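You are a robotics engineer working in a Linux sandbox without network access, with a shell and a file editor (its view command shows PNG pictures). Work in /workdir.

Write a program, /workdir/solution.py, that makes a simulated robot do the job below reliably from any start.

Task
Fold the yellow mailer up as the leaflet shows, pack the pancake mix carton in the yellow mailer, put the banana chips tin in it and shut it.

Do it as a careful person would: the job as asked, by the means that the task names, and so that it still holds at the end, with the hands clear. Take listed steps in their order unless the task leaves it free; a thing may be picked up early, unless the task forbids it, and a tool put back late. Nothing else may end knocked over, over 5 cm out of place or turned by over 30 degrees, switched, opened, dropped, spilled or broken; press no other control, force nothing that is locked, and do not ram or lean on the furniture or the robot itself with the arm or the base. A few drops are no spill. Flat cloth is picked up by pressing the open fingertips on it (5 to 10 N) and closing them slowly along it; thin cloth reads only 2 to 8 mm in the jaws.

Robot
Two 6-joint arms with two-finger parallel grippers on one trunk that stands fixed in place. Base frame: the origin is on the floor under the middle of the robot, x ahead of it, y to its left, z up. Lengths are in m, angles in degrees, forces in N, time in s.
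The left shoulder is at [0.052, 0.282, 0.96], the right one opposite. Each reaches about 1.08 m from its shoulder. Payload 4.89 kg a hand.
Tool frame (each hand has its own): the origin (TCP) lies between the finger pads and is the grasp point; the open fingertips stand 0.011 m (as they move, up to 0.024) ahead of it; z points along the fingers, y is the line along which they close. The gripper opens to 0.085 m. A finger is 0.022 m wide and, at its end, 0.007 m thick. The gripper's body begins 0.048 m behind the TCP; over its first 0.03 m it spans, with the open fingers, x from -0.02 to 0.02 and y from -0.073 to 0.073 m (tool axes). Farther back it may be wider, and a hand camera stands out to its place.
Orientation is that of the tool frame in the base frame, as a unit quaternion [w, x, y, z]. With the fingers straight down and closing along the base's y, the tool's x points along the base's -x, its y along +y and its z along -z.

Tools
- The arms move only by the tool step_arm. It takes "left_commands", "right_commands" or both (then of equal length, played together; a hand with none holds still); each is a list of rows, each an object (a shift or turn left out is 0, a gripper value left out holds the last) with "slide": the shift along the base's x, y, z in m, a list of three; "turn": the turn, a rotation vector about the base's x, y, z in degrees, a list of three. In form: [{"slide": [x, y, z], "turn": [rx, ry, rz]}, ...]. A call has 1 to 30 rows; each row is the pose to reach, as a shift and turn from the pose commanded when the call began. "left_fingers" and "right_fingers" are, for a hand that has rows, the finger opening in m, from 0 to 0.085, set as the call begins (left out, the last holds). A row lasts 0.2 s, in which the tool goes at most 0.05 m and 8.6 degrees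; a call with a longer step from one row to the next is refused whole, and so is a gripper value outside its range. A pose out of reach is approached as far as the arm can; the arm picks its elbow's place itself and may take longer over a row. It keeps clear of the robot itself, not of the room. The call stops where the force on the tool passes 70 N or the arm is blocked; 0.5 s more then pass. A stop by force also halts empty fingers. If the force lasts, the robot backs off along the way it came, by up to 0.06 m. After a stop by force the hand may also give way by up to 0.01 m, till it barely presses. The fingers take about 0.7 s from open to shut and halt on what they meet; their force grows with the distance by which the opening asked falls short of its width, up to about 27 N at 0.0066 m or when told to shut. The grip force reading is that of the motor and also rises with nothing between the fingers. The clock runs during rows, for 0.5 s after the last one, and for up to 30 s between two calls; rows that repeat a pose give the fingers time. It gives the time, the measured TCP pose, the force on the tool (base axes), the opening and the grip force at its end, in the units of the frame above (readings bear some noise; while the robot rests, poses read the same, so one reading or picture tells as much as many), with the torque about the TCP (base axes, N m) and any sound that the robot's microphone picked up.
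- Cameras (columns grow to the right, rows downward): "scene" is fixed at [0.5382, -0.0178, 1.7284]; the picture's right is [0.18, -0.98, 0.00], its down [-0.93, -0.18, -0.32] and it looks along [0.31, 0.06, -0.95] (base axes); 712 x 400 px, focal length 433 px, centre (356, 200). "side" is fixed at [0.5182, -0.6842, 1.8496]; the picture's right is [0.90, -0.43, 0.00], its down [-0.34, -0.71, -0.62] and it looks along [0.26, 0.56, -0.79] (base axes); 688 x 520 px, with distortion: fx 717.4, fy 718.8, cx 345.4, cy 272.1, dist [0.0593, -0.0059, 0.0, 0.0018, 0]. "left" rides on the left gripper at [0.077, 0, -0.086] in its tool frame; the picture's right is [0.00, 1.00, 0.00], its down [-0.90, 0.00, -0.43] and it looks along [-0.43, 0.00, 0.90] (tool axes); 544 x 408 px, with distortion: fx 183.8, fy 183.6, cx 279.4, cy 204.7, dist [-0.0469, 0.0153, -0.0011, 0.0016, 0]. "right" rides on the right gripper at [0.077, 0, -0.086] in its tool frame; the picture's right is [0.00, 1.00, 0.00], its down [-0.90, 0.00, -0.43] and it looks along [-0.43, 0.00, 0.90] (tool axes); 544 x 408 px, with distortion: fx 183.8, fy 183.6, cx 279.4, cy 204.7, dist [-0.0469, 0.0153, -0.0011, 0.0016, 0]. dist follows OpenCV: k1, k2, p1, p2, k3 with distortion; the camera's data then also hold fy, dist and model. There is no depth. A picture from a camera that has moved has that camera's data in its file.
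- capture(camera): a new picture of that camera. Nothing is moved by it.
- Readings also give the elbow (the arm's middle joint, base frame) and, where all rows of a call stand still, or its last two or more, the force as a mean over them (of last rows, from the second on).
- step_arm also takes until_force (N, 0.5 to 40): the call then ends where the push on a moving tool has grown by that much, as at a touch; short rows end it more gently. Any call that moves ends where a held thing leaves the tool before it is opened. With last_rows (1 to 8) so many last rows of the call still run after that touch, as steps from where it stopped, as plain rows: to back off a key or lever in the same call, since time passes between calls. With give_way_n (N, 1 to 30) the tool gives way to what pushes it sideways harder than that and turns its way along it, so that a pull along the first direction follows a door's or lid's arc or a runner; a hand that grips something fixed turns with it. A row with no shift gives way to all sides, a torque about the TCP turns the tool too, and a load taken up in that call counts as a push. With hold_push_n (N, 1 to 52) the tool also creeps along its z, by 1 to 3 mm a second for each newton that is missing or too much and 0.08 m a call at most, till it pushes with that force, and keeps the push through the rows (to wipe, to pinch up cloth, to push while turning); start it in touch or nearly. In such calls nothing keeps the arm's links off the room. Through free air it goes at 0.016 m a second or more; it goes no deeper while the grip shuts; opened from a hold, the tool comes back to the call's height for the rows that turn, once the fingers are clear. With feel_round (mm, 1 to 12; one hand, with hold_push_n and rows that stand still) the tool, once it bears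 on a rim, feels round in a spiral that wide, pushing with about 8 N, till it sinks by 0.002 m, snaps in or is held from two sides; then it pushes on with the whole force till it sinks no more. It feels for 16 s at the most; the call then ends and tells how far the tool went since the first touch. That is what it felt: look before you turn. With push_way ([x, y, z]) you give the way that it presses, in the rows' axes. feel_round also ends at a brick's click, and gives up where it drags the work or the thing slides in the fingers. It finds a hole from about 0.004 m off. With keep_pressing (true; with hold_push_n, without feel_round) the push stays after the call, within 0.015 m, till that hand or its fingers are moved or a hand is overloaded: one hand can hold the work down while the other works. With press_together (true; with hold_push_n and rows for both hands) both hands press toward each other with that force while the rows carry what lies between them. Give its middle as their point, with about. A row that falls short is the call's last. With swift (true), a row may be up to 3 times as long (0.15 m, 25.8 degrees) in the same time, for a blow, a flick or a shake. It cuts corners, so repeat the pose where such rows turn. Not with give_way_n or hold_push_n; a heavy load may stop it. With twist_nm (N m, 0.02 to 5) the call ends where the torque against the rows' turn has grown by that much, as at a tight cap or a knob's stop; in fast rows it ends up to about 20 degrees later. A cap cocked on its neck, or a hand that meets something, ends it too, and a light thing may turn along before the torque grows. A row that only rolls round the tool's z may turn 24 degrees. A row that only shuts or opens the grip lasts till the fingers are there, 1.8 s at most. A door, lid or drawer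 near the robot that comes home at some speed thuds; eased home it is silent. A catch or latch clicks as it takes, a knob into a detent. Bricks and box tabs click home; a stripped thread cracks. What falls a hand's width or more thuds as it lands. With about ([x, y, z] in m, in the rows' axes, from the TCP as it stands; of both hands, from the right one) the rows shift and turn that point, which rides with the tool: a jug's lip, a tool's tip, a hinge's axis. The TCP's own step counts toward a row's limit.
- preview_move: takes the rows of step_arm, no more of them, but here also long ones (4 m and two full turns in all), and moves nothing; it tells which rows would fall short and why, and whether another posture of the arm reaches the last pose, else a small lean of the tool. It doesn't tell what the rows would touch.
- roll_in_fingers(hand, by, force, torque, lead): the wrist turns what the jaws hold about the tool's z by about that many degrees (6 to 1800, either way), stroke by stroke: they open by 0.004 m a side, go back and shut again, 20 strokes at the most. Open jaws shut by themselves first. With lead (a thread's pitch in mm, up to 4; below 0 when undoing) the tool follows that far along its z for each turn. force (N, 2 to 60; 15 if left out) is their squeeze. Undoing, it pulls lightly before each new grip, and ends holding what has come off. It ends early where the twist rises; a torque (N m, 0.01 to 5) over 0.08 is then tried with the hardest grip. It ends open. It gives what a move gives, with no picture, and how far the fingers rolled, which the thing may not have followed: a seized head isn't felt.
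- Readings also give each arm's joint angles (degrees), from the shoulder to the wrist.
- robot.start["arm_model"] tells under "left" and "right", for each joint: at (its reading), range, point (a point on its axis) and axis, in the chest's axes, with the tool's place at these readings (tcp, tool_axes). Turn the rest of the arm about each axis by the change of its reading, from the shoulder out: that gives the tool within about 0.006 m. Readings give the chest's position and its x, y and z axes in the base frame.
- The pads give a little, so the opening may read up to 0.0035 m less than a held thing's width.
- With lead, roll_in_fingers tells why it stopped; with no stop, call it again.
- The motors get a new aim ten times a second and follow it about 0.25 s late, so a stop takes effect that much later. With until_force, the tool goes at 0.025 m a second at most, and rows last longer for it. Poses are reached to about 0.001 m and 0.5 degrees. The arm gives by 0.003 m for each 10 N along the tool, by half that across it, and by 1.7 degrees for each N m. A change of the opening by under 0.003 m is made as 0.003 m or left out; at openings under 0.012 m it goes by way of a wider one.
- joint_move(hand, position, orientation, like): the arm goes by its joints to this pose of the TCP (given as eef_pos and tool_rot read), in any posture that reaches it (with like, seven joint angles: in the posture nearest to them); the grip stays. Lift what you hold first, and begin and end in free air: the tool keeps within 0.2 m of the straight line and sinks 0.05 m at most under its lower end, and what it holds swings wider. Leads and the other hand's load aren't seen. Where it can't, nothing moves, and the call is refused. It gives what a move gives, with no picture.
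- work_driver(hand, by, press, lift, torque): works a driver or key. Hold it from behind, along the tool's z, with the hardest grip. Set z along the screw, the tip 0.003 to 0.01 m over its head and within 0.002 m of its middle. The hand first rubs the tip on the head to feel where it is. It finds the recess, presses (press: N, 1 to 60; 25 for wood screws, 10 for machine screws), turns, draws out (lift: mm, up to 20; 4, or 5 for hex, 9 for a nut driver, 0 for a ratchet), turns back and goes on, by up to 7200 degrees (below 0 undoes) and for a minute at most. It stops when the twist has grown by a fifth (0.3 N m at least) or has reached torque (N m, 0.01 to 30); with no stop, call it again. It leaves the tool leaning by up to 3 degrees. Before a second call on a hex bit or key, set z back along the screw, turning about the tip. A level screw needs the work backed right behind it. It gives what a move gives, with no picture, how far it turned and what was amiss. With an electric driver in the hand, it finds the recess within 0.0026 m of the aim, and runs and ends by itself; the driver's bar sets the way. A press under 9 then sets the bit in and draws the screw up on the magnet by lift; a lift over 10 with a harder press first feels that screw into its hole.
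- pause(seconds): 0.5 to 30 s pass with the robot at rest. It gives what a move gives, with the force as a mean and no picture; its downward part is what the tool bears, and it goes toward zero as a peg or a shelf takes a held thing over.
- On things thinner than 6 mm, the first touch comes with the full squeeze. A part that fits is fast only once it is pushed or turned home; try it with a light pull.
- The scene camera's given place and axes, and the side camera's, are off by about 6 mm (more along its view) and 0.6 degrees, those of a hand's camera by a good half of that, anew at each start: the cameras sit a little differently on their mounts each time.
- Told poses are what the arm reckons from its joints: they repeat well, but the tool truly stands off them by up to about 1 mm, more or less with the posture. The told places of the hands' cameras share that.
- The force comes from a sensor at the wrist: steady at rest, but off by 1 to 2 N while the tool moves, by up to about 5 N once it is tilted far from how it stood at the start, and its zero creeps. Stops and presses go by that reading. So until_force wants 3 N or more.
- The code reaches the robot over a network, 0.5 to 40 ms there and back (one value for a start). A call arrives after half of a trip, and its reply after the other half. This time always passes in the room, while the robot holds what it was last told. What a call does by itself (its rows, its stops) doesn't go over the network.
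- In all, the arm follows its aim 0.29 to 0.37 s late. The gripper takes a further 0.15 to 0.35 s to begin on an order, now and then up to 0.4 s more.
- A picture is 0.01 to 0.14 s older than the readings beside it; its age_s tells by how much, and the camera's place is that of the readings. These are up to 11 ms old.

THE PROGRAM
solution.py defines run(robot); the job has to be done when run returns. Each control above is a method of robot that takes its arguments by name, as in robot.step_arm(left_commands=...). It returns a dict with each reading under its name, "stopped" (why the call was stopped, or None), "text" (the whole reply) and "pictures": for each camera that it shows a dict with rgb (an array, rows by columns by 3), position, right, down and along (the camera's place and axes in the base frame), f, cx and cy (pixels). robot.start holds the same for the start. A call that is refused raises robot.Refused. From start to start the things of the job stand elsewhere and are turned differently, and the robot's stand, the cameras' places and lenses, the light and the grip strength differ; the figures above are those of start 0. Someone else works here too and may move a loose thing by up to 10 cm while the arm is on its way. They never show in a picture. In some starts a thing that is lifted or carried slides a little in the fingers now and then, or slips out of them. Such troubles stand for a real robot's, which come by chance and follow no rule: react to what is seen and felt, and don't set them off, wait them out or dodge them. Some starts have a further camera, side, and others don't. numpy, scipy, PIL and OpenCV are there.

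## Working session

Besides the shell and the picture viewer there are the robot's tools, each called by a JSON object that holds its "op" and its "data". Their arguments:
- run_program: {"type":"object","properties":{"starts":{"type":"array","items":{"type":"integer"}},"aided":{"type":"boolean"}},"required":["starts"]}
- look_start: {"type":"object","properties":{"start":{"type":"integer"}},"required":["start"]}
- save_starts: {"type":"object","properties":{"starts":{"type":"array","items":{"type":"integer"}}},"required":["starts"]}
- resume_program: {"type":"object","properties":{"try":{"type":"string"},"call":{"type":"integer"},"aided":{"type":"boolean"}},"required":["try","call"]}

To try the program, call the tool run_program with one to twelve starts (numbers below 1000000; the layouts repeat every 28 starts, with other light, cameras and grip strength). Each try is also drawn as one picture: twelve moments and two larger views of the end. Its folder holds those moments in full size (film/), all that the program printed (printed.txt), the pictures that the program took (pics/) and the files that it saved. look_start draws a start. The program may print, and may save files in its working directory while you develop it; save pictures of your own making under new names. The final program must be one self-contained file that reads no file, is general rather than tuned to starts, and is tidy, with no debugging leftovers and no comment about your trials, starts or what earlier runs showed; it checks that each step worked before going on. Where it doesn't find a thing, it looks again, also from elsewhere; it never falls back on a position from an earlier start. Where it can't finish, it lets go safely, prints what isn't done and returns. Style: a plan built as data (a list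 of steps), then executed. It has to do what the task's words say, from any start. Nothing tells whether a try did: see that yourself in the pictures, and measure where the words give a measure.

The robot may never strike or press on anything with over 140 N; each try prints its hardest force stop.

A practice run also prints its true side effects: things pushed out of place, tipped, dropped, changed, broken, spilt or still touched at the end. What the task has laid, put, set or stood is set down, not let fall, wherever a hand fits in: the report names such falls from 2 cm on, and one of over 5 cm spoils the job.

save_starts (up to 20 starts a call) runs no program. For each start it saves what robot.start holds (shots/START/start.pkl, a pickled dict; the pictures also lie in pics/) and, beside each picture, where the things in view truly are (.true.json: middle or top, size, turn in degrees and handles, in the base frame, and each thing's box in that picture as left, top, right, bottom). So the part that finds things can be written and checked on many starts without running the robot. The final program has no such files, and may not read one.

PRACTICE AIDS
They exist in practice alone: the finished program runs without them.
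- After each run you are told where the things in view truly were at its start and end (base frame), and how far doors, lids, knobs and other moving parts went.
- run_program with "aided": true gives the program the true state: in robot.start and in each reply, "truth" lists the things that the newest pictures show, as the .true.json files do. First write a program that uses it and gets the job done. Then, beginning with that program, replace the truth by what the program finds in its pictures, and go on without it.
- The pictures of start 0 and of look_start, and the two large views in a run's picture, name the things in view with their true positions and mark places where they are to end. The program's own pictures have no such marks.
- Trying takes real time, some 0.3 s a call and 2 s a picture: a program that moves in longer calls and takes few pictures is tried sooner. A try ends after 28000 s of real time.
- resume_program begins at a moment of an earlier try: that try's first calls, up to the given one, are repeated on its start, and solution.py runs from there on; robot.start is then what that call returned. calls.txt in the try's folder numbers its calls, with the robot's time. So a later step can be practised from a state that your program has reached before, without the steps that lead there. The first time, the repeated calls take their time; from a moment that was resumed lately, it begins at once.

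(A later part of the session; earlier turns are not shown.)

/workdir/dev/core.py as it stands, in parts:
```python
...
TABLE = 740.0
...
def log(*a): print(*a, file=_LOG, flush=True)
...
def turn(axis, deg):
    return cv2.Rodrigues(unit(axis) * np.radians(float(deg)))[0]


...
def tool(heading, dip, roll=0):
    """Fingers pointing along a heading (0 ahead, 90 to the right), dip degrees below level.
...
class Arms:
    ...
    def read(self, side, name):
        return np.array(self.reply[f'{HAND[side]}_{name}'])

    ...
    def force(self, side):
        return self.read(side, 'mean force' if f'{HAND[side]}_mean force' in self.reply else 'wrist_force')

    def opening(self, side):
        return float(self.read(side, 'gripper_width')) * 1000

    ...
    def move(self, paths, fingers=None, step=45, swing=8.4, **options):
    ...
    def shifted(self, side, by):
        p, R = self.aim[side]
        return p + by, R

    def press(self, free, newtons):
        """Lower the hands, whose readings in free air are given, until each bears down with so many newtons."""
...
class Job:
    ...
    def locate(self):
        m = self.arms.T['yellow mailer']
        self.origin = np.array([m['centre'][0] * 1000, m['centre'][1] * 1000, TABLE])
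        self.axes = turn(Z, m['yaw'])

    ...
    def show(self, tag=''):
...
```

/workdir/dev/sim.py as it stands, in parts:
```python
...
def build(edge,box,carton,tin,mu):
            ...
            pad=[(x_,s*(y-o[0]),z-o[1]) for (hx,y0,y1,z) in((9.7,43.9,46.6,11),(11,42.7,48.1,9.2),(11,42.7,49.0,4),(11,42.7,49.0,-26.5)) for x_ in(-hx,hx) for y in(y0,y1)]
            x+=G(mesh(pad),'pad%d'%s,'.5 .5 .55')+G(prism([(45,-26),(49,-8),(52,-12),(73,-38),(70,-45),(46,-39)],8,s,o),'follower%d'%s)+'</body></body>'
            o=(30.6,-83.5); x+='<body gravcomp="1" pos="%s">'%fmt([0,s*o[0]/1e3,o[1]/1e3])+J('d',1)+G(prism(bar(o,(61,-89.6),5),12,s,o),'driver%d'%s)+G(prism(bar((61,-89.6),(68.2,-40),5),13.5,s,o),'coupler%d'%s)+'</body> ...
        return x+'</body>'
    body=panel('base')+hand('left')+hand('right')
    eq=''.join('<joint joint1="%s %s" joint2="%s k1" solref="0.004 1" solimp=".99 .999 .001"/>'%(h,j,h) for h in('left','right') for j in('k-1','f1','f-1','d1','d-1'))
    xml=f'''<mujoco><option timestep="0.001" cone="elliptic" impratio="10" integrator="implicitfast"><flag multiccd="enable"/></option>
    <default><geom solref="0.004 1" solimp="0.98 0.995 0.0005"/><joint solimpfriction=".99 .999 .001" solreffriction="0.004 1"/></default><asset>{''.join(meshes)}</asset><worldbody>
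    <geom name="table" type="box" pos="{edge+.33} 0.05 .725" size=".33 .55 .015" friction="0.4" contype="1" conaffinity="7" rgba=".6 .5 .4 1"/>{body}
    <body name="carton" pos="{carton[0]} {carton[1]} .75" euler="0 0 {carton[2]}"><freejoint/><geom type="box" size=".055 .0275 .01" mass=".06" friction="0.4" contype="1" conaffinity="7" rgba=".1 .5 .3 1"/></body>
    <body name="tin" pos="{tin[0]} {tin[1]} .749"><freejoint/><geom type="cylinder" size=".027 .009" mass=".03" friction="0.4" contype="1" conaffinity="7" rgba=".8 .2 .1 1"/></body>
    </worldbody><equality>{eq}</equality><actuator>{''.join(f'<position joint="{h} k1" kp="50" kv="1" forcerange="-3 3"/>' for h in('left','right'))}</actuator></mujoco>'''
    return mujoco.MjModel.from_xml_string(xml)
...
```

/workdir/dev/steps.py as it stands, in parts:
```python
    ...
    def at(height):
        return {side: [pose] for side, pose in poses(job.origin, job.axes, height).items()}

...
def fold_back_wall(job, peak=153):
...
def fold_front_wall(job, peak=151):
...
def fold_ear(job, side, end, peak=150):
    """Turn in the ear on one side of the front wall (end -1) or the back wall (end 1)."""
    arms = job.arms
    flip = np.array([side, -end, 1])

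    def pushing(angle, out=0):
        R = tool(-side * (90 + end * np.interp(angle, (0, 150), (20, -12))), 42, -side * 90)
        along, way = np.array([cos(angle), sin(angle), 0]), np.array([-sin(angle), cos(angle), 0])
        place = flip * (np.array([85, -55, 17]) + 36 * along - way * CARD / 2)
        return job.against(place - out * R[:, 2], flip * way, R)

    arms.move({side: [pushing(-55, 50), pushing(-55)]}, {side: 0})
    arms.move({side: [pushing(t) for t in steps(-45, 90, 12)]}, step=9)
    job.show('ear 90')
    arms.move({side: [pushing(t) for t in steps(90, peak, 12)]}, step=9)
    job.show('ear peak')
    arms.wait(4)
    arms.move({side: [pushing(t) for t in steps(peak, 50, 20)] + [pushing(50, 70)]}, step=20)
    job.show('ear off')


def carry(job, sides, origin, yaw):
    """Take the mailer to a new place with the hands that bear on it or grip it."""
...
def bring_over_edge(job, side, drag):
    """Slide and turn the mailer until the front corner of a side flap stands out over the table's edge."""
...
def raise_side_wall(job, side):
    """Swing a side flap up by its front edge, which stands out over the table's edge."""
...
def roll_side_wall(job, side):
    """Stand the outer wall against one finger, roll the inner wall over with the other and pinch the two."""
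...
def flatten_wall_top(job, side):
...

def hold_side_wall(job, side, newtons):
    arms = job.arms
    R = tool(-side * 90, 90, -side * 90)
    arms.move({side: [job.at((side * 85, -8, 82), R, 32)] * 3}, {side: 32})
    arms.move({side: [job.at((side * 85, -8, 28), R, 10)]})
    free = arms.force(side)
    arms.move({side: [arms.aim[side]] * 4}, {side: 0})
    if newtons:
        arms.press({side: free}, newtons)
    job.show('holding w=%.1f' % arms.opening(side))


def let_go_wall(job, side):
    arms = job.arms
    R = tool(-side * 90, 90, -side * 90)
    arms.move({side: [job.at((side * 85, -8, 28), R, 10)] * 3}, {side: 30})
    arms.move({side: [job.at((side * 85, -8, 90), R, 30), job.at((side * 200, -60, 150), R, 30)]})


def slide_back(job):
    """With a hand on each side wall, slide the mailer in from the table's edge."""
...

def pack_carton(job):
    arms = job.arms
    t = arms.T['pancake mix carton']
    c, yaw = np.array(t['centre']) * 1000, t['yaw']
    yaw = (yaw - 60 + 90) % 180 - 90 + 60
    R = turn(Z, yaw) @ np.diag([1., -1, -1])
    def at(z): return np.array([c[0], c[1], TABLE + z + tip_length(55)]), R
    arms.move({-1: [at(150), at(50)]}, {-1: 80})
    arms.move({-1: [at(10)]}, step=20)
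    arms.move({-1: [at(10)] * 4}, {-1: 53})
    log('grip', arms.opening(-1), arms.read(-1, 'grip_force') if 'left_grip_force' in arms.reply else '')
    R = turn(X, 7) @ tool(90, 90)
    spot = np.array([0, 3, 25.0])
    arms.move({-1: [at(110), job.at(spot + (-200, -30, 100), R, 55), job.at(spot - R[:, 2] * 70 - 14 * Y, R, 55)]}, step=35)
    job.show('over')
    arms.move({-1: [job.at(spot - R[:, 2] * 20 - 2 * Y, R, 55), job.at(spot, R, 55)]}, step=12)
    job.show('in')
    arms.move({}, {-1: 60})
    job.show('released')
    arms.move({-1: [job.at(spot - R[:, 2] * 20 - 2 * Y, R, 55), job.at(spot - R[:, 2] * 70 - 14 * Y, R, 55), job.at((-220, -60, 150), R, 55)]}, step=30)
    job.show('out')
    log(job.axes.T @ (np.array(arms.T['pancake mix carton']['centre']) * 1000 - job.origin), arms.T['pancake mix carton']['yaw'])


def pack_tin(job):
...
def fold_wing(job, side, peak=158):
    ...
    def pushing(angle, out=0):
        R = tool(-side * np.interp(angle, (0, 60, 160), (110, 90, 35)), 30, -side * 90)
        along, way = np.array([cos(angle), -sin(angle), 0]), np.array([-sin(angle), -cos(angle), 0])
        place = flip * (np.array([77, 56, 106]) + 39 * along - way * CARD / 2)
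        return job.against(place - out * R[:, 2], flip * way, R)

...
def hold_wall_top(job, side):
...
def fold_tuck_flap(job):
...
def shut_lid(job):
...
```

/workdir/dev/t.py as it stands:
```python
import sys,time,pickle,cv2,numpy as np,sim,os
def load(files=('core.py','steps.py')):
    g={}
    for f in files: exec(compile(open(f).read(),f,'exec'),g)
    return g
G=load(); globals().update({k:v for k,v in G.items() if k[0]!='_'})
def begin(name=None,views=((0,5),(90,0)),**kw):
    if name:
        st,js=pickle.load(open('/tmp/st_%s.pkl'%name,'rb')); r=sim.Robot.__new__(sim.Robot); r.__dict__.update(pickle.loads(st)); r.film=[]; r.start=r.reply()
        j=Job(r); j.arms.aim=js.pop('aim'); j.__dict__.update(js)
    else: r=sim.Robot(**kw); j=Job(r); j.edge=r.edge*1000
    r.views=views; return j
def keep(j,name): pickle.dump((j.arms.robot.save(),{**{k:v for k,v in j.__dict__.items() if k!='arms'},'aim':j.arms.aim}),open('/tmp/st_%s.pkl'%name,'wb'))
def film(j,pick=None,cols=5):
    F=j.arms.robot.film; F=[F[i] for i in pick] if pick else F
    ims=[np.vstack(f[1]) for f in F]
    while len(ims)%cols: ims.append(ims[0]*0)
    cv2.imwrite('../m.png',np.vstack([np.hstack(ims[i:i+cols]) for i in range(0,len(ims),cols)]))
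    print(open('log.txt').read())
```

```bash
cd /workdir/dev; python - <<'E'
s=open('steps.py').read()
s=s.replace("arms.move({side: [pushing(-55, 50), pushing(-55)]}, {side: 0})\n","arms.move({side: [pushing(-55, 50), pushing(-55)]}, {side: 0})\n    job.show('ear at')\n")
open('steps.py','w').write(s)
E
cat > t1.py <<'E'
from t import *
j=begin(edge=.675,box=(.725,0.02,-90),carton=(.81,.36,113),tin=(.85,-.33),views=((0,20),(90,0)))
fold_back_wall(j); j.locate(); fold_front_wall(j); j.locate(); keep(j,'walls')
print(open('log.txt').read())
E
cat > t2.py <<'E'
from t import *
j=begin('walls',views=((0,20),(0,89),(90,0)))
fold_ear(j,1,-1); fold_ear(j,1,1); keep(j,'ears')
film(j,pick=[0,4,5,6,7])
E
cat > p.sh <<'E'
#!/bin/bash
# run a local test and print it compactly
python $1 > /tmp/o.txt 2>&1; python - "$2" <<'P'
import sys,re
L=open('/tmp/o.txt').read().split('\n'); out=[]
for l in L:
    if l.startswith('       ') and out: out[-1]+=' ||'+re.sub(r'\| arms (\d+) elbow (\d+)',lambda m:'' if int(m[1])>90 and int(m[2])>35 else m[0],re.sub(r'[LR]\.pad>base \d+;? ','',l[6:]))
    elif l.strip(): out.append(l)
k=[i for i,l in enumerate(out) if sys.argv[1] and l.startswith(sys.argv[1])]
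print('\n'.join(l[:200] for l in out[k[0] if k else 0:]))
P
E
chmod +x p.sh; ./p.sh t1.py; ./p.sh t2.py
```

```text
seesaw | fw=-2 bw=-1 | 0,0 -90 tilt5 L0,0,0 R0,0,1 || R.pad>fw 1  
hold | fw=0 bw=4 lid=3 | 1,0 -91  L0,0,-1 R0,1,24 || R.pad>fw 1; L.follower>tf 0; L.pad>tf 1;  
up | bw=130 lid=7 tf=1 | 2,0 -92  L0,0,1 R1,1,24 || L.pad>tf 4  
slid | bw=132 lid=1 tf=0 | 0,-1 -92  L0,0,4 R0,0,24 || L.pad>tf 1; L.pad>lid 4; L.pad>bw 4  
peak | bw=148 lid=2 rbe=-9 lbe=-9 | -1,-1 -91  L-1,7,16 R0,-1,23 || L.pad>bw 18  
held | bw=146 rbe=-7 lbe=-7 | -2,-5 -87  L-2,2,15 R1,-4,23 || L.pad>bw 17  
off | bw=85 lid=1 rbe=0 lbe=0 | -2,-5 -87  L0,0,0 R0,-3,24 || L.pad>bw 14; L.pad>lid 3; L.pad>tf 1  
done |  | -2,-5 -87  L0,0,0 R0,0,0 ||  
hold | bw=83 lid=0 | 0,0 -87  L-2,0,29 R0,0,0 ||  
pulled 32 | bw=82 | -1,-29 -86  L0,3,26 R0,0,0 ||  
pulled 6 |  | 0,-6 -86  L0,3,32 R0,0,0 ||  
up 30 | fw=29 bw=81 | 0,0 -86  L0,2,29 R0,-4,-2 || R.pad>fw 9  
up 159 | fw=147 rfe=-7 lfe=-7 | 0,2 -84  L0,2,30 R-1,-13,26 || R.pad>fw 29  
off | fw=84 bw=82 rfe=0 lfe=0 | 0,5 -82  L-1,2,27 R0,0,0 || R.pad>fw 29  
ear at | fw=82 bw=84 lid=1 | 0,0 -82  L1,0,14 R0,0,0 ||  
ear 90 | fw=93 rfe=87 | 0,2 -81  L-1,1,26 R1,0,1 || R.pad>rfe 3  
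ear peak | fw=81 bw=83 lid=0 rfe=149 | 0,2 -81  L-1,1,25 R3,1,3 || R.pad>rfe 4  
ear off | fw=77 bw=84 lid=1 rfe=83 | 0,0 -82  L-1,-1,25 R0,0,0 || R.pad>rfe 3  
ear at | fw=78 rfe=82 | 0,1 -82  L-1,0,24 R0,0,0 ||  
ear 90 | fw=79 bw=83 lid=3 rbe=80 rlw=42 | -3,-1 -83  L-6,-1,23 R6,0,0 || R.pad>rbe 4; R.coupler>rlw 18  
ear peak | bw=77 lid=1 rfe=81 rbe=138 rlw=29 | -3,0 -82  L-5,0,24 R1,-2,2 || R.coupler>rlw 5; R.pad>rbe 3; R.driver>rlw 1  
ear off | fw=80 bw=84 rfe=80 rbe=77 rlw=30 | -2,2 -81  L-3,1,25 R0,0,0 || R.pad>rbe 3  
```

View /workdir/m.png

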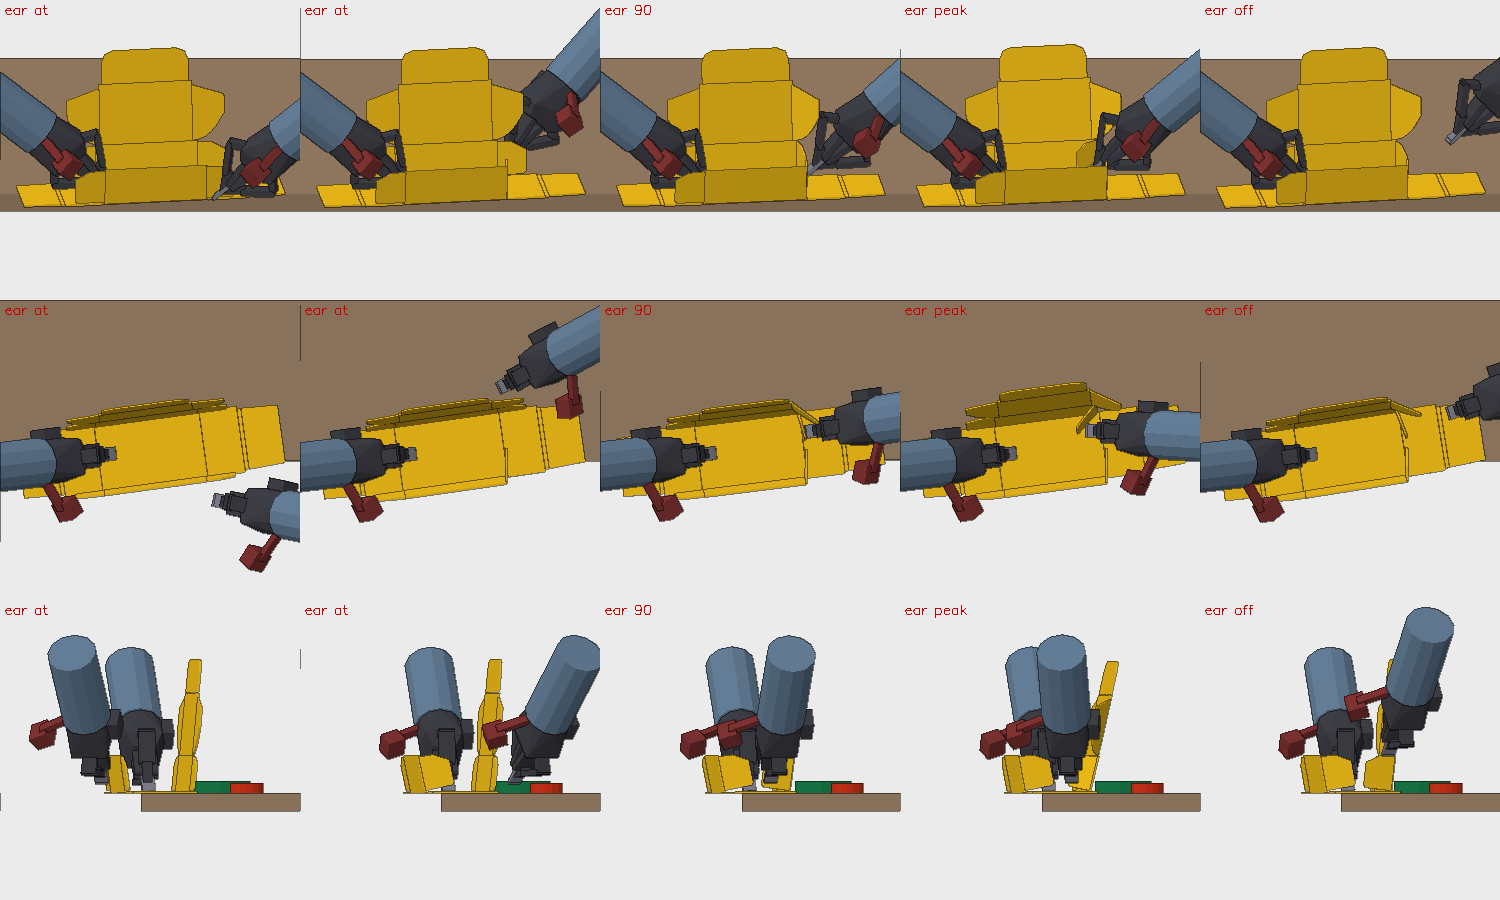

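```bash
cd /workdir/dev; python - <<'E'
s=open('steps.py').read()
s=s.replace('''        R = tool(-side * (90 + end * np.interp(angle, (0, 150), (20, -12))), 42, -side * 90)
''','''        flat = np.interp(angle, (35, 85), (1, 0)) if end > 0 else 0
        R = tool(-side * (90 + end * np.interp(angle, (0, 150), (20, -12))), 42 - 12 * flat, -side * (90 + 50 * flat))
''').replace("place = flip * (np.array([85, -55, 17]) + 36","place = flip * (np.array([85, -55, 17 + 5 * flat]) + 36")
open('steps.py','w').write(s)
E
cat > t2.py <<'E'
from t import *
j=begin('walls',views=((0,20),(0,89),(90,0)))
fold_ear(j,1,-1); fold_ear(j,1,1); keep(j,'ears')
bring_over_edge(j,1,True); raise_side_wall(j,1); j.locate(); keep(j,'raised'); roll_side_wall(j,1); flatten_wall_top(j,1); j.locate(); hold_side_wall(j,1,20); keep(j,'rolled')
print(open('log.txt').read())
E
./p.sh t2.py | grep -E '^(ear|locked|holding)'
cat > t3.py <<'E'
from t import *
j=begin('rolled',views=((0,20),(90,0)))
a=j.arms; a.move({-1:[a.shifted(-1,30*Z),j.at((-190,-10,110),tool(90,41,90))]}); j.locate()
fold_ear(j,-1,-1); fold_ear(j,-1,1); bring_over_edge(j,-1,False); raise_side_wall(j,-1); j.locate(); roll_side_wall(j,-1); flatten_wall_top(j,-1); j.locate(); hold_side_wall(j,-1,0); slide_back(j); let_go_wall(j,-1); let_go_wall(j,1); j.locate(); keep(j,'box')
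print(open('log.txt').read())
E
./p.sh t3.py
```

```text
ear at | fw=82 bw=84 lid=1 | 0,0 -82  L1,0,14 R0,0,0 ||  
ear 90 | fw=93 rfe=87 | 0,2 -81  L-1,1,26 R1,0,1 || R.pad>rfe 3  
ear peak | fw=81 bw=83 lid=0 rfe=149 | 0,2 -81  L-1,1,25 R3,1,3 || R.pad>rfe 4  
ear off | fw=77 bw=84 lid=1 rfe=83 | 0,0 -82  L-1,-1,25 R0,0,0 || R.pad>rfe 3  
ear at | fw=78 rfe=82 | 0,1 -82  L-1,-1,26 R0,0,0 || | arms 316 elbow 33 
ear 90 | fw=79 bw=105 lid=-1 rfe=81 rbe=20 row=-3 rwt=2 low=1 llw=-1 | -10,-12 -91 tilt1 L-16,-7,25 R30,8,19 || R.pad>rbe 28; L.palm>llw 1  
ear peak | fw=80 lid=1 rbe=6 row=0 rwt=0 low=0 llw=0 | -13,-17 -97  L-14,-3,25 R4,3,5 || L.palm>llw 1; R.pad>rbe 32; R.pad>bw 9  
ear off | bw=84 rfe=80 | -11,-20 -100  L-3,-2,25 R0,0,0 || R.knuckle>rbe 3; R.pad>bw 4; R.palm>rlw 1; R.knuckle>bw 2  
locked | rfe=89 rbe=89 row=89 rwt=46 riw=114 | 1,2 -94  L0,0,25 R-6,0,0 || R.knuckle>row 7; R.pad>riw 9  
holding w=2.4 | fw=93 bw=83 lid=0 rfe=91 rbe=53 row=11 rwt=35 riw=87 | 0,-2 -96  L0,-2,25 R-1,10,15 || R.pad>riw 1; R.follower>riw 3; R.pad>rfe 68  
ear at | rfe=92 rbe=52 riw=88 | 1,0 -98  L0,0,0 R2,1,12 || R.pad>rfe 65; R.follower>riw 2; R.coupler>riw 2  
ear 90 | bw=84 rfe=96 rwt=36 riw=89 lfe=78 | 5,5 -101  L-3,1,2 R2,0,9 || R.pad>rfe 70; R.coupler>riw 2; L.pad>lfe 4  
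ear peak | rfe=97 row=12 riw=90 lfe=154 | 7,3 -100  L-4,2,0 R5,-1,8 || R.pad>rfe 69; L.pad>lfe 11; R.coupler>riw 2  
ear off | bw=82 rfe=93 row=9 lfe=100 | 1,0 -98  L0,0,0 R0,-1,5 || R.pad>rfe 62; L.pad>lfe 4; R.coupler>riw 2; R.follower>riw 1  
ear at | rfe=94 rbe=53 rwt=37 lfe=98 | 2,1 -99  L0,0,0 R0,-1,4 || R.pad>rfe 60; R.coupler>riw 2 | arms 247 elbow 13 left fast joint
ear 90 | bw=84 lid=2 rfe=92 rbe=54 row=14 rwt=30 riw=72 lfe=96 lbe=81 llw=43 | 3,-3 -97  L-5,2,1 R5,-2,3 || R.pad>rfe 62; R.coupler>riw 2; L.pad>lbe 3; R.follower>riw 1; L.coupler>llw 9; R.plug>tf 1; 
ear peak | bw=82 lid=3 rfe=97 rbe=55 row=16 rwt=29 riw=71 lfe=95 lbe=117 llw=74 | 7,5 -102  L-4,2,1 R5,-2,2 || R.pad>rfe 61; L.coupler>llw 4; L.pad>lbe 3; R.coupler>riw 1  
ear off | bw=81 lid=0 rbe=54 row=18 rwt=27 riw=69 lfe=83 lbe=65 llw=37 | 5,5 -102  L0,0,0 R1,0,2 || R.pad>rfe 61; L.coupler>llw 2; L.pad>lbe 2; R.coupler>riw 1; L.pad>lfe 3  
carried 49 | fw=92 bw=78 rfe=106 row=22 riw=68 lbe=64 llw=36 | 0,0 -93  L0,0,0 R1,0,2 || R.pad>rfe 74; R.coupler>riw 1  
carried 40 | fw=91 bw=74 rfe=114 rbe=55 row=26 rwt=28 | 0,0 -91  L0,0,0 R0,0,0 || R.pad>rfe 63; R.coupler>riw 1  
carried 32 | bw=72 rfe=121 rbe=56 row=30 | 0,0 -89  L0,0,0 R-1,1,3 || R.pad>rfe 64; R.coupler>riw 1  
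side 30 | fw=90 rfe=120 lfe=82 lbe=63 | 0,-1 -89  L0,0,0 R1,0,3 || R.pad>rfe 60; R.coupler>riw 1; L.pad>table 231  
side 70 | rfe=119 row=29 | -1,-2 -88  L0,0,0 R0,0,1 || R.pad>rfe 60; R.coupler>riw 1  
side 92 | rbe=55 lbe=62 | -1,-3 -87  L0,0,0 R0,0,1 || R.pad>rfe 60; R.coupler>riw 1  
side off | bw=73 rfe=116 rbe=54 row=27 rwt=27 | -4,-8 -84  L0,0,0 R-1,0,2 || R.pad>rfe 60; R.coupler>riw 1  
open | bw=74 rfe=114 row=26 riw=67 | -1,-2 -82  L0,0,0 R1,0,0 || R.pad>rfe 60; R.coupler>riw 1  
risen | rfe=113 | -2,-3 -82  L0,0,0 R0,0,1 || R.pad>rfe 59; R.coupler>riw 1  
roll 45 |  | -2,-4 -82  L0,0,0 R0,0,1 || R.pad>rfe 63; R.coupler>riw 1  
roll 90 | riw=66 lbe=61 | -2,-4 -82  L0,0,0 R0,0,2 || R.pad>rfe 64; R.coupler>riw 1  
upright | rbe=55 row=27 rwt=26 | -2,-4 -82  L0,0,0 R0,0,1 || R.pad>rfe 58; R.coupler>riw 1 | arms 36 elbow 76 
w 13 | riw=65 | -2,-4 -81  L0,0,0 R0,0,1 || R.pad>rfe 57; R.coupler>riw 1 | arms 41 elbow 77 
lock 1 |  | -3,-4 -81  L0,0,0 R-1,0,2 || R.pad>rfe 56; R.coupler>riw 1 | arms 48 elbow 78 
lock 2 | rfe=112 riw=64 | -3,-4 -81  L0,0,0 R0,0,1 || R.pad>rfe 55; R.coupler>riw 1 | arms 40 elbow 77 
lock 3 |  | -3,-5 -81  L0,0,0 R1,0,2 || R.pad>rfe 55; R.coupler>riw 1 | arms 31 elbow 76 
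lock 4 |  | -3,-5 -81  L0,0,0 R1,0,1 || R.pad>rfe 56; R.coupler>riw 1 | arms 23 elbow 75 
lock 5 | rwt=25 | -3,-5 -81  L0,0,0 R0,0,1 || R.pad>rfe 55; R.coupler>riw 1 | arms 15 elbow 74 
lock 6 | riw=63 | -3,-5 -80  L0,0,0 R0,0,1 || R.pad>rfe 55; R.coupler>riw 1 | arms 6 elbow 73 
lock 7 |  | -3,-6 -80  L-1,0,1 R1,0,1 || R.pad>rfe 56; R.coupler>riw 1; L.wrist>rw 2; R.wrist>lw 2 | arms -2 elbow 71 
lock 8 | rfe=111 rbe=54 row=26 riw=64 | -3,-7 -79 tilt1 L-2,0,2 R2,0,0 || R.pad>rfe 58; R.coupler>riw 1; L.wrist>rw 3; R.wrist>lw 3 | arms -11 elbow 70 
locked | lbe=58 | -4,-7 -79  L0,0,0 R0,0,0 || R.pad>rfe 60; R.coupler>riw 1; L.wrist>rw 2; R.wrist>lw 2; L.pad>lbe 1; L.follower>lbe 0 | arms 23 elbow 75 
flattened | fw=89 rfe=110 rbe=55 row=27 riw=63 | -5,-9 -78  L0,0,0 R0,0,1 || R.pad>rfe 57; R.coupler>riw 1 | arms 58 elbow 78 
up | riw=62 | -5,-9 -78  L0,0,0 R-1,0,0 || R.pad>rfe 58; R.coupler>riw 1 | arms 60 elbow 78 
holding w=2.6 | rfe=109 lfe=90 | 0,-1 -78  L0,0,0 R0,0,1 || R.pad>rfe 56; R.coupler>riw 1; L.pad>lfe 59 | arms 63 elbow 82 
slid back | fw=87 bw=76 rfe=92 rbe=53 row=23 rwt=22 riw=57 lfe=88 lbe=59 low=1 | 3,-4 -80 tilt4 L-1,0,10 R1,0,-10 || R.pad>rfe 62; L.pad>lfe 71; R.coupler>riw 1 | arms 68 elbow 70 
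```

```bash
cd /workdir/dev; python - <<'E'
s=open('steps.py').read()
s=s.replace('''        flat = np.interp(angle, (35, 85), (1, 0)) if end > 0 else 0
        R = tool(-side * (90 + end * np.interp(angle, (0, 150), (20, -12))), 42 - 12 * flat, -side * (90 + 50 * flat))
''','''        R = tool(-side * (90 + end * np.interp(angle, (0, 150), (HD, -12))), np.interp(angle, (60, 150), (DIP, 42)), -side * 90)
''').replace("place = flip * (np.array([85, -55, 17 + 5 * flat]) + 36","place = flip * (np.array([85, -55, 17]) + RAD")
open('steps.py','w').write(s)
E
cat > t2.py <<'E'
from t import *
import t
for p in ((20,42,36),(12,35,39),(12,33,38),(20,33,39)):
    G.update(HD=p[0],DIP=p[1],RAD=p[2]); log(p)
    j=begin('walls',views=())
    fold_ear(j,1,-1); fold_ear(j,1,1)
print(open('log.txt').read())
E
./p.sh t2.py | awk '/^\(/{n=0;print;next}{n++; if(n>5) print}' | cut -c1-170
```

```text
(20, 42, 36)
ear 90 | fw=79 bw=83 lid=3 rbe=80 rlw=42 | -3,-1 -83  L-6,-1,23 R6,0,0 || R.pad>rbe 4; R.coupler>rlw 18  
ear peak | bw=77 lid=1 rfe=81 rbe=138 rlw=29 | -3,0 -82  L-5,0,24 R1,-2,2 || R.coupler>rlw 5; R.pad>rbe 3; R.driver>rlw 1  
ear off | fw=80 bw=84 rfe=80 rbe=77 rlw=30 | -2,2 -81  L-3,1,25 R0,0,0 || R.pad>rbe 3  
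(12, 35, 39)
ear 90 | fw=79 bw=90 rfe=83 rbe=87 | 0,-4 -85  L-1,-4,25 R0,0,0 || R.pad>rbe 4  
ear peak | bw=81 rbe=150 | -1,-3 -84  L-1,-2,25 R1,-2,3 || R.pad>rbe 4  
ear off | fw=80 bw=83 lid=0 rfe=82 rbe=83 | -1,1 -82  L-2,1,27 R0,0,0 || R.pad>rbe 3  
(12, 33, 38)
ear 90 | fw=79 bw=90 rfe=83 rbe=87 | 0,-4 -85  L-1,-4,25 R2,0,1 || R.pad>rbe 4  
ear peak | bw=80 rfe=82 rbe=151 | -1,-3 -84  L-1,-2,25 R2,-2,3 || R.pad>rbe 5  
ear off | fw=80 bw=83 lid=0 rbe=83 | -1,1 -82  L-1,1,25 R0,0,0 || R.pad>rbe 3  
(20, 33, 39)
ear 90 | fw=79 bw=89 rfe=82 rbe=86 | 0,-4 -85  L-1,-3,25 R2,-1,2 || R.pad>rbe 4  
ear peak | bw=81 rbe=150 | -1,-2 -84  L-1,-2,25 R1,-2,3 || R.pad>rbe 4  
ear off | fw=80 bw=83 lid=0 rfe=81 rbe=83 | -1,1 -82  L-1,1,23 R0,0,0 || R.pad>rbe 3  
```

```bash
cd /workdir/dev; sed -i 's/(HD, -12)/(14, -12)/; s/(DIP, 42)/(35, 42)/; s/ + RAD/ + 38/' steps.py; sed -i 's/size=".33 .55 .015" friction="0.4"/size=".33 .55 .015" friction="0.6"/' sim.py
cat > t1.py <<'E'
from t import *
j=begin(edge=.675,box=(.725,0.02,-90),carton=(.81,.36,113),tin=(.85,-.33),views=())
fold_back_wall(j); j.locate(); fold_front_wall(j); j.locate(); keep(j,'walls')
fold_ear(j,1,-1); fold_ear(j,1,1); keep(j,'ears')
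bring_over_edge(j,1,True); raise_side_wall(j,1); j.locate(); keep(j,'raised'); roll_side_wall(j,1); flatten_wall_top(j,1); j.locate(); hold_side_wall(j,1,20); keep(j,'rolled')
print(open('log.txt').read())
E
./p.sh t1.py | grep -E '^(off|ear off|carried|side off|locked|holding)'
```

```text
off | bw=86 rbe=0 lbe=0 | -2,-5 -88  L0,0,0 R0,-4,24 || L.pad>bw 15; L.pad>lid 3; L.pad>tf 1  
off | fw=85 rfe=0 lfe=0 | 0,3 -85  L0,2,26 R0,0,0 || R.pad>fw 29  
ear off | fw=78 bw=85 rfe=83 | 0,1 -84  L-1,0,23 R0,0,0 || R.pad>rfe 3  
ear off | fw=81 lid=0 rfe=81 rbe=83 | 0,1 -84  L-1,1,24 R0,0,0 || R.pad>rbe 3  
carried 5 | bw=83 rfe=80 rbe=82 | 0,0 -93  L-2,-14,25 R1,6,13 || R.pad>riw 17  
carried 2 | bw=82 rbe=81 | 0,0 -96  L-3,-14,25 R0,7,11 || R.pad>riw 19  
side off | rfe=84 rbe=83 row=47 rwt=0 riw=0 | 1,5 -94  L0,0,25 R0,0,0 || R.pad>riw 2  
locked | rfe=89 rbe=89 | 0,0 -94  L0,0,23 R0,0,0 ||  
holding w=9.2 | rwt=91 | 0,0 -94  L0,0,24 R-1,1,17 || R.pad>row 31; R.pad>riw 28  
```

```bash
cd /workdir/dev; cat > t3.py <<'E'
from t import *
j=begin('rolled',views=((0,20),(90,0)))
a=j.arms; a.move({-1:[a.shifted(-1,30*Z),j.at((-190,-10,110),tool(90,41,90))]}); j.locate()
fold_ear(j,-1,-1); fold_ear(j,-1,1); keep(j,'ears2'); bring_over_edge(j,-1,False); raise_side_wall(j,-1); j.locate(); keep(j,'raised2'); roll_side_wall(j,-1); keep(j,'rolled2')
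print(open('log.txt').read())
E
./p.sh t3.py | grep -v -E '^lock [1-5]'
```

```text
ear at | rwt=90 | 0,0 -94  L0,0,0 R6,0,13 || R.pad>row 33; R.pad>riw 28  
ear 90 | fw=90 lfe=88 | 0,1 -94  L-1,-1,0 R0,0,7 || R.pad>row 36; R.pad>riw 36; L.pad>lfe 2  
ear peak | fw=88 lfe=144 | 1,0 -94  L-3,1,1 R2,0,6 || L.pad>lfe 3; R.pad>row 33; R.pad>riw 32  
ear off | fw=85 lfe=82 | 0,0 -94  L0,0,0 R0,0,3 || L.pad>lfe 2; R.pad>row 38; R.pad>riw 37  
ear at | lfe=81 | 0,0 -94  L0,0,0 R0,0,2 || R.pad>row 26; R.pad>riw 26  
ear 90 | bw=90 lfe=80 lbe=87 | 0,-1 -94  L-1,0,0 R1,0,1 || R.pad>row 36; R.pad>riw 36; L.pad>lbe 2  
ear peak | bw=87 lbe=144 | 1,0 -94  L-3,0,1 R2,0,2 || L.pad>lbe 3; R.pad>row 33; R.pad>riw 30  
ear off | bw=85 lfe=79 lbe=81 | 0,0 -94  L0,0,0 R0,0,0 || L.pad>lbe 3; R.pad>row 36; R.pad>riw 35  
carried -0 | lbe=80 | 0,0 -83  L0,0,0 R0,0,0 || R.pad>row 29; R.pad>riw 30  
side 30 | lfe=78 low=20 lwt=5 liw=4 | -1,1 -84 tilt2 L0,-2,-2 R-1,2,2 || R.pad>row 35; R.pad>riw 33; L.follower>liw 0; L.pad>liw 3  
side 70 | lfe=85 lbe=85 low=64 lwt=4 | 0,0 -83 tilt2 L-1,-2,0 R0,2,3 || R.pad>row 31; R.pad>riw 29; L.pad>liw 3  
side 92 | lfe=89 lbe=89 low=88 lwt=3 liw=3 | 0,0 -83 tilt1 L-1,-1,0 R0,0,2 || R.pad>row 28; R.pad>riw 29; L.pad>liw 2  
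side off | lfe=82 lbe=81 low=46 lwt=0 liw=0 | 0,0 -83  L0,0,0 R0,0,0 || R.pad>row 28; R.pad>riw 28; L.pad>liw 1  
open | lfe=81 | 0,0 -83  L0,0,0 R0,0,0 || R.pad>row 27; R.pad>riw 27  
risen | lfe=89 lbe=89 low=86 lwt=3 liw=2 | 0,0 -83  L-1,0,0 R1,0,-1 || R.pad>row 27; R.pad>riw 26; L.pad>liw 1  
roll 45 | lfe=90 lbe=90 low=90 lwt=29 liw=12 | 1,0 -83  L-3,0,2 R3,0,-2 || R.pad>row 32; R.pad>riw 26; L.pad>liw 4  
roll 90 | lwt=78 liw=10 | 0,0 -83  L-1,0,3 R0,0,-1 || R.pad>row 32; R.pad>riw 26; L.pad>liw 4  
upright | fw=86 bw=86 lfe=92 lbe=92 lwt=94 liw=21 | 0,0 -83  L-1,0,4 R0,0,0 || R.pad>row 33; R.pad>riw 26; L.pad>liw 4 | arms 57 elbow 78 
w 13 | lfe=89 lbe=89 low=89 lwt=96 liw=78 | 0,0 -83  L2,0,3 R0,0,-1 || R.pad>row 33; R.pad>riw 27; L.pad>low 15; L.pad>liw 6 | arms 63 elbow 79 
  SOUND ['heard: click, click']
locked |  | 0,0 -83  L0,0,0 R0,0,0 || R.pad>row 27; R.pad>riw 27 | arms 80 elbow 81 
```

```bash
cd /workdir/dev; python - <<'E'
s=open('steps.py').read()
a=s.index('def hold_side_wall'); b=s.index('def pack_carton')
s=s[:a]+'''def astride(job, side, out=0):
    """The pose for pinching a finished side wall, or so far back from it."""
    R = turn(X, 25) @ tool(-side * 90, 90, -side * 90)
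    return job.at(np.array([side * 85, 4, 30]) - R[:, 2] * out, R, 10)


def hold_side_wall(job, side, newtons):
    arms = job.arms
    arms.move({side: [astride(job, side, 60)] * 3}, {side: 32})
    arms.move({side: [astride(job, side)]})
    free = arms.force(side)
    arms.move({side: [arms.aim[side]] * 4}, {side: 0})
    if newtons:
        arms.press({side: free}, newtons)
    job.show('holding w=%.1f' % arms.opening(side))


def let_go_wall(job, side):
    arms = job.arms
    arms.move({side: [astride(job, side)] * 3}, {side: 30})
    arms.move({side: [astride(job, side, 70), job.at((side * 200, -60, 150), tool(-side * 90, 90, -side * 90), 30)]})


def slide_back(job):
    """With a hand on one side wall, slide the mailer in from the table's edge."""
    carry(job, [1], np.array([job.edge + 72, job.origin[1], TABLE]), -90)
    job.show('slid back')


'''+s[b:]
open('steps.py','w').write(s)
E
cat > t3.py <<'E'
from t import *
j=begin('raised',views=((0,20),(90,0)))
roll_side_wall(j,1); flatten_wall_top(j,1); j.locate(); hold_side_wall(j,1,12); keep(j,'rolled')
a=j.arms; a.move({-1:[a.shifted(-1,30*Z),j.at((-190,-10,110),tool(90,41,90))]}); j.locate()
fold_ear(j,-1,-1); fold_ear(j,-1,1); keep(j,'ears2'); bring_over_edge(j,-1,False); raise_side_wall(j,-1); j.locate(); keep(j,'raised2'); roll_side_wall(j,-1); keep(j,'rolled2')
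flatten_wall_top(j,-1); a.move({-1:[j.at((-200,-60,150),tool(90,90,90))]}); slide_back(j); let_go_wall(j,1); j.locate(); keep(j,'box')
print(open('log.txt').read())
E
./p.sh t3.py holding | grep -E '^(holding|carried|side 70|upright|lock|flatt|slid|  S)' | cut -c1-170
cat > t4.py <<'E'
from t import *
j=begin('box',views=((0,20),(90,0)))
pack_carton(j); pack_tin(j); keep(j,'packed')
film(j,cols=6)
E
./p.sh t4.py
```

```text
holding w=9.2 |  | 0,0 -94  L0,0,24 R0,2,10 || R.pad>row 32; R.pad>riw 27  
carried 0 | lfe=78 | 0,0 -83  L0,0,0 R0,0,0 || R.pad>row 30; R.pad>riw 31  
side 70 | lfe=85 lbe=85 low=64 lwt=4 liw=3 | 0,0 -83 tilt2 L-1,-1,-1 R2,1,2 || R.pad>row 29; R.pad>riw 30; L.pad>liw 3  
upright | fw=86 bw=86 lfe=92 lbe=92 lwt=95 liw=20 | 0,0 -83  L-1,0,4 R0,0,-2 || R.pad>row 32; R.pad>riw 29; L.pad>liw 4 | arms 75 elbow 78 
lock 1 | liw=79 | 0,0 -83  L2,0,5 R0,0,-1 || R.pad>row 26; R.pad>riw 27; L.pad>low 6; L.pad>liw 9  
  SOUND ['heard: click, click']
lock 2 | lfe=90 lbe=90 lwt=90 liw=90 | 0,0 -83  L0,0,0 R0,0,0 || R.pad>row 26; R.pad>riw 27; L.pad>low 7; L.pad>liw 11 | arms 87 elbow 79 
locked |  | 0,0 -83  L0,0,0 R0,0,0 || R.pad>row 28; R.pad>riw 27  
flattened | lwt=91 | 0,0 -83  L1,-2,17 R0,-1,0 || R.pad>row 34; R.pad>riw 29; L.pad>lwt 18  
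slid back | bw=85 | 0,0 -90  L0,0,0 R0,0,0 || R.pad>row 29; R.pad>riw 28  
grip 55.0 
over | fw=85 | 0,0 -90  L0,0,-1 R0,0,0 || R.pad>row 26; R.pad>riw 26; L.pad>carton 18  
in |  | 0,0 -90  L0,0,0 R0,0,0 || L.pad>carton 18; L.follower>fw 1  
released |  | 0,-1 -90  L0,0,0 R0,0,0 || L.follower>fw 2  
out |  | 0,-1 -90  L0,0,0 R0,0,0 ||   
[ 0.   3.4 13.1] 90.3
grip 53.900000000000006 
in |  | 0,-1 -90  L0,0,0 R0,0,0 || R.pad>tin 34  
out |  | 0,-1 -90  L0,0,0 R0,0,0 ||   
[-0.  -6.1 32. ]
```

View /workdir/m.png

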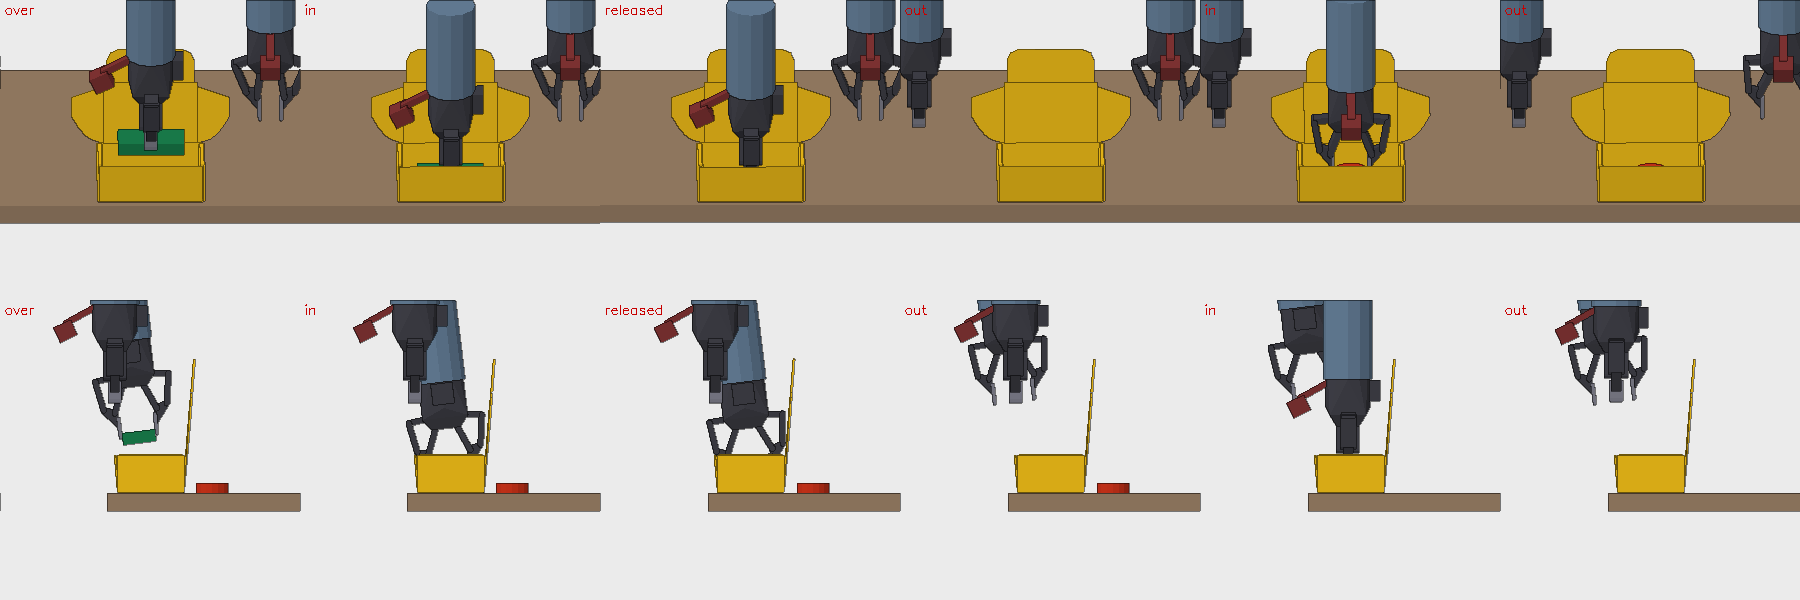

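```bash
cd /workdir/dev; cat > t5.py <<'E'
from t import *
j=begin('packed',views=((0,20),(90,0)))
j.locate(); fold_wing(j,1); j.locate(); fold_wing(j,-1); j.locate(); keep(j,'wings')
film(j,cols=6)
E
./p.sh t5.py
```

```text
holding | fw=90 | -1,0 -90  L0,-4,17 R0,0,0 || L.pad>fw 63  
wing 30 | bw=90 lid=6 rwt=91 rlw=14 llw=-1 | -1,-1 -90 tilt1 L-1,-3,10 R3,3,-1 || L.pad>fw 62; R.pad>rlw 4 | arms 252 elbow 32 
wing 90 | lid=2 rwt=90 rlw=84 llw=0 | -2,-1 -90 tilt1 L0,-1,8 R2,2,-1 || L.pad>fw 62; R.pad>rlw 5  
wing 166 | bw=85 lid=-1 rlw=146 | -2,0 -89  L-3,1,10 R1,-2,2 || L.pad>fw 62; R.pad>rlw 4  
wing off | lid=0 rlw=84 | -2,0 -90  L-1,-4,7 R0,0,0 || L.pad>fw 63; R.pad>rlw 2  
let go | fw=88 | -1,0 -90  L0,0,0 R0,0,0 || L.pad>fw 27  
holding | fw=90 rlw=82 | 0,-1 -90  L0,0,0 R0,-1,17 || R.pad>fw 60  
wing 30 | bw=90 lid=6 rlw=81 lwt=91 llw=13 | 0,-1 -89 tilt1 L-1,3,0 R1,-3,13 || R.pad>fw 64; L.pad>llw 4 | arms 258 elbow 34 
wing 90 | lid=2 lwt=90 llw=85 | 1,-1 -90 tilt1 L-2,2,-1 R0,-2,8 || R.pad>fw 76; L.pad>llw 5  
wing 166 | bw=85 lid=-1 llw=146 | 2,0 -90  L-1,-2,2 R2,5,8 || R.pad>fw 61; L.pad>llw 4  
wing off | lid=0 rlw=80 llw=84 | 1,-1 -90  L0,0,0 R1,-1,4 || R.pad>fw 62; L.pad>llw 2  
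let go | fw=88 llw=83 | 1,-1 -90  L0,0,0 R0,0,0 || R.pad>fw 27  
```

```bash
cd /workdir/dev; cat > t6.py <<'E'
from t import *
j=begin('wings',views=((0,20),(90,0)))
j.locate(); hold_wall_top(j,-1); fold_tuck_flap(j); keep(j,'flap'); j.locate(); shut_lid(j)
film(j,pick=[0,1,3,4,5,7,8,9,10,11,13,14,15,16],cols=7)
E
./p.sh t6.py
```

```text
top held | fw=87 lid=1 llw=82 | 0,0 -89  L0,-3,18 R0,0,0 || L.pad>lwt 22  
flap gripped | fw=86 bw=88 tf=1 lwt=91 | 0,-2 -90  L0,-3,19 R1,0,2 || L.pad>lwt 22; R.pad>tf 61 | arms 177 elbow 19 
flap 30 | bw=86 lid=5 tf=28 llw=81 | 0,-1 -90  L0,4,13 R0,-1,0 || R.pad>tf 62; L.pad>lwt 20 | arms 152 elbow 32 
flap 95 | lid=4 tf=94 | 0,-1 -90  L0,-1,17 R2,-1,3 || R.pad>tf 63; L.pad>lwt 20  
flap off | bw=88 lid=1 tf=51 llw=80 | 0,-1 -89  L0,-3,20 R0,0,0 || R.pad>tf 63; L.pad>lwt 22  
over | fw=85 bw=87 tf=50 | 0,0 -89  L0,-3,18 R0,0,0 || L.pad>lwt 21 | arms 171 elbow 32 
cup -5 |  | 0,0 -89  L0,-3,17 R0,0,0 || L.pad>lwt 22  
cup 16 | bw=85 lid=4 tf=53 lwt=90 | 0,0 -89  L0,4,20 R-4,1,38 || L.pad>lwt 23; R.pad>tf 41  
lid 25 | bw=84 lid=31 tf=43 rbe=89 rlw=87 llw=87 | 0,0 -88  L0,12,18 R12,-10,27 || R.pad>tf 43; L.pad>lwt 25  
lid 50 | lid=56 tf=35 rfe=89 rwt=89 rlw=88 lbe=89 llw=88 | 0,2 -88  L2,6,20 R6,-12,14 || R.pad>tf 38; L.pad>lwt 26; R.pad>lid 23; R.follower>tf 14  
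lid 58 | lid=64 tf=29 row=89 lfe=89 low=89 | 1,4 -87  L2,8,19 R9,-10,10 || R.pad>lid 15; R.follower>tf 13; L.pad>lwt 23; R.knuckle>tf 18  
lid 64 | lid=70 tf=21 rwt=90 | 1,6 -87  L0,8,18 R0,-13,10 || R.pad>lid 14; R.knuckle>tf 19; L.pad>lwt 22  
lid 66 | lid=72 tf=13 row=90 | 0,6 -86  L2,5,17 R6,-6,7 || R.pad>lid 8; R.knuckle>tf 6; L.pad>lwt 19; R.follower>tf 8  
lid 69 | bw=88 lid=70 tf=-1 rfe=90 rbe=90 low=90 | 0,5 -86  L1,1,17 R-1,-3,6 || R.pad>lid 8; R.follower>tf 3; L.pad>lwt 19; R.pad>tf 3  
shut | bw=90 lid=89 tf=-44 lbe=90 lwt=91 | 0,5 -86  L0,-1,17 R-1,-4,7 || R.pad>lid 10; R.pad>tf 3; L.pad>lwt 20; R.follower>tf 1  
off | lid=54 tf=-23 lfe=90 lwt=90 | -1,4 -85  L1,-4,18 R0,0,0 || R.pad>lid 9; R.pad>tf 2; L.pad>lwt 21; R.follower>tf 2  
end | tf=-22 | -1,4 -85  L0,0,0 R0,0,0 || L.pad>lwt 12; R.pad>lid 0  
```

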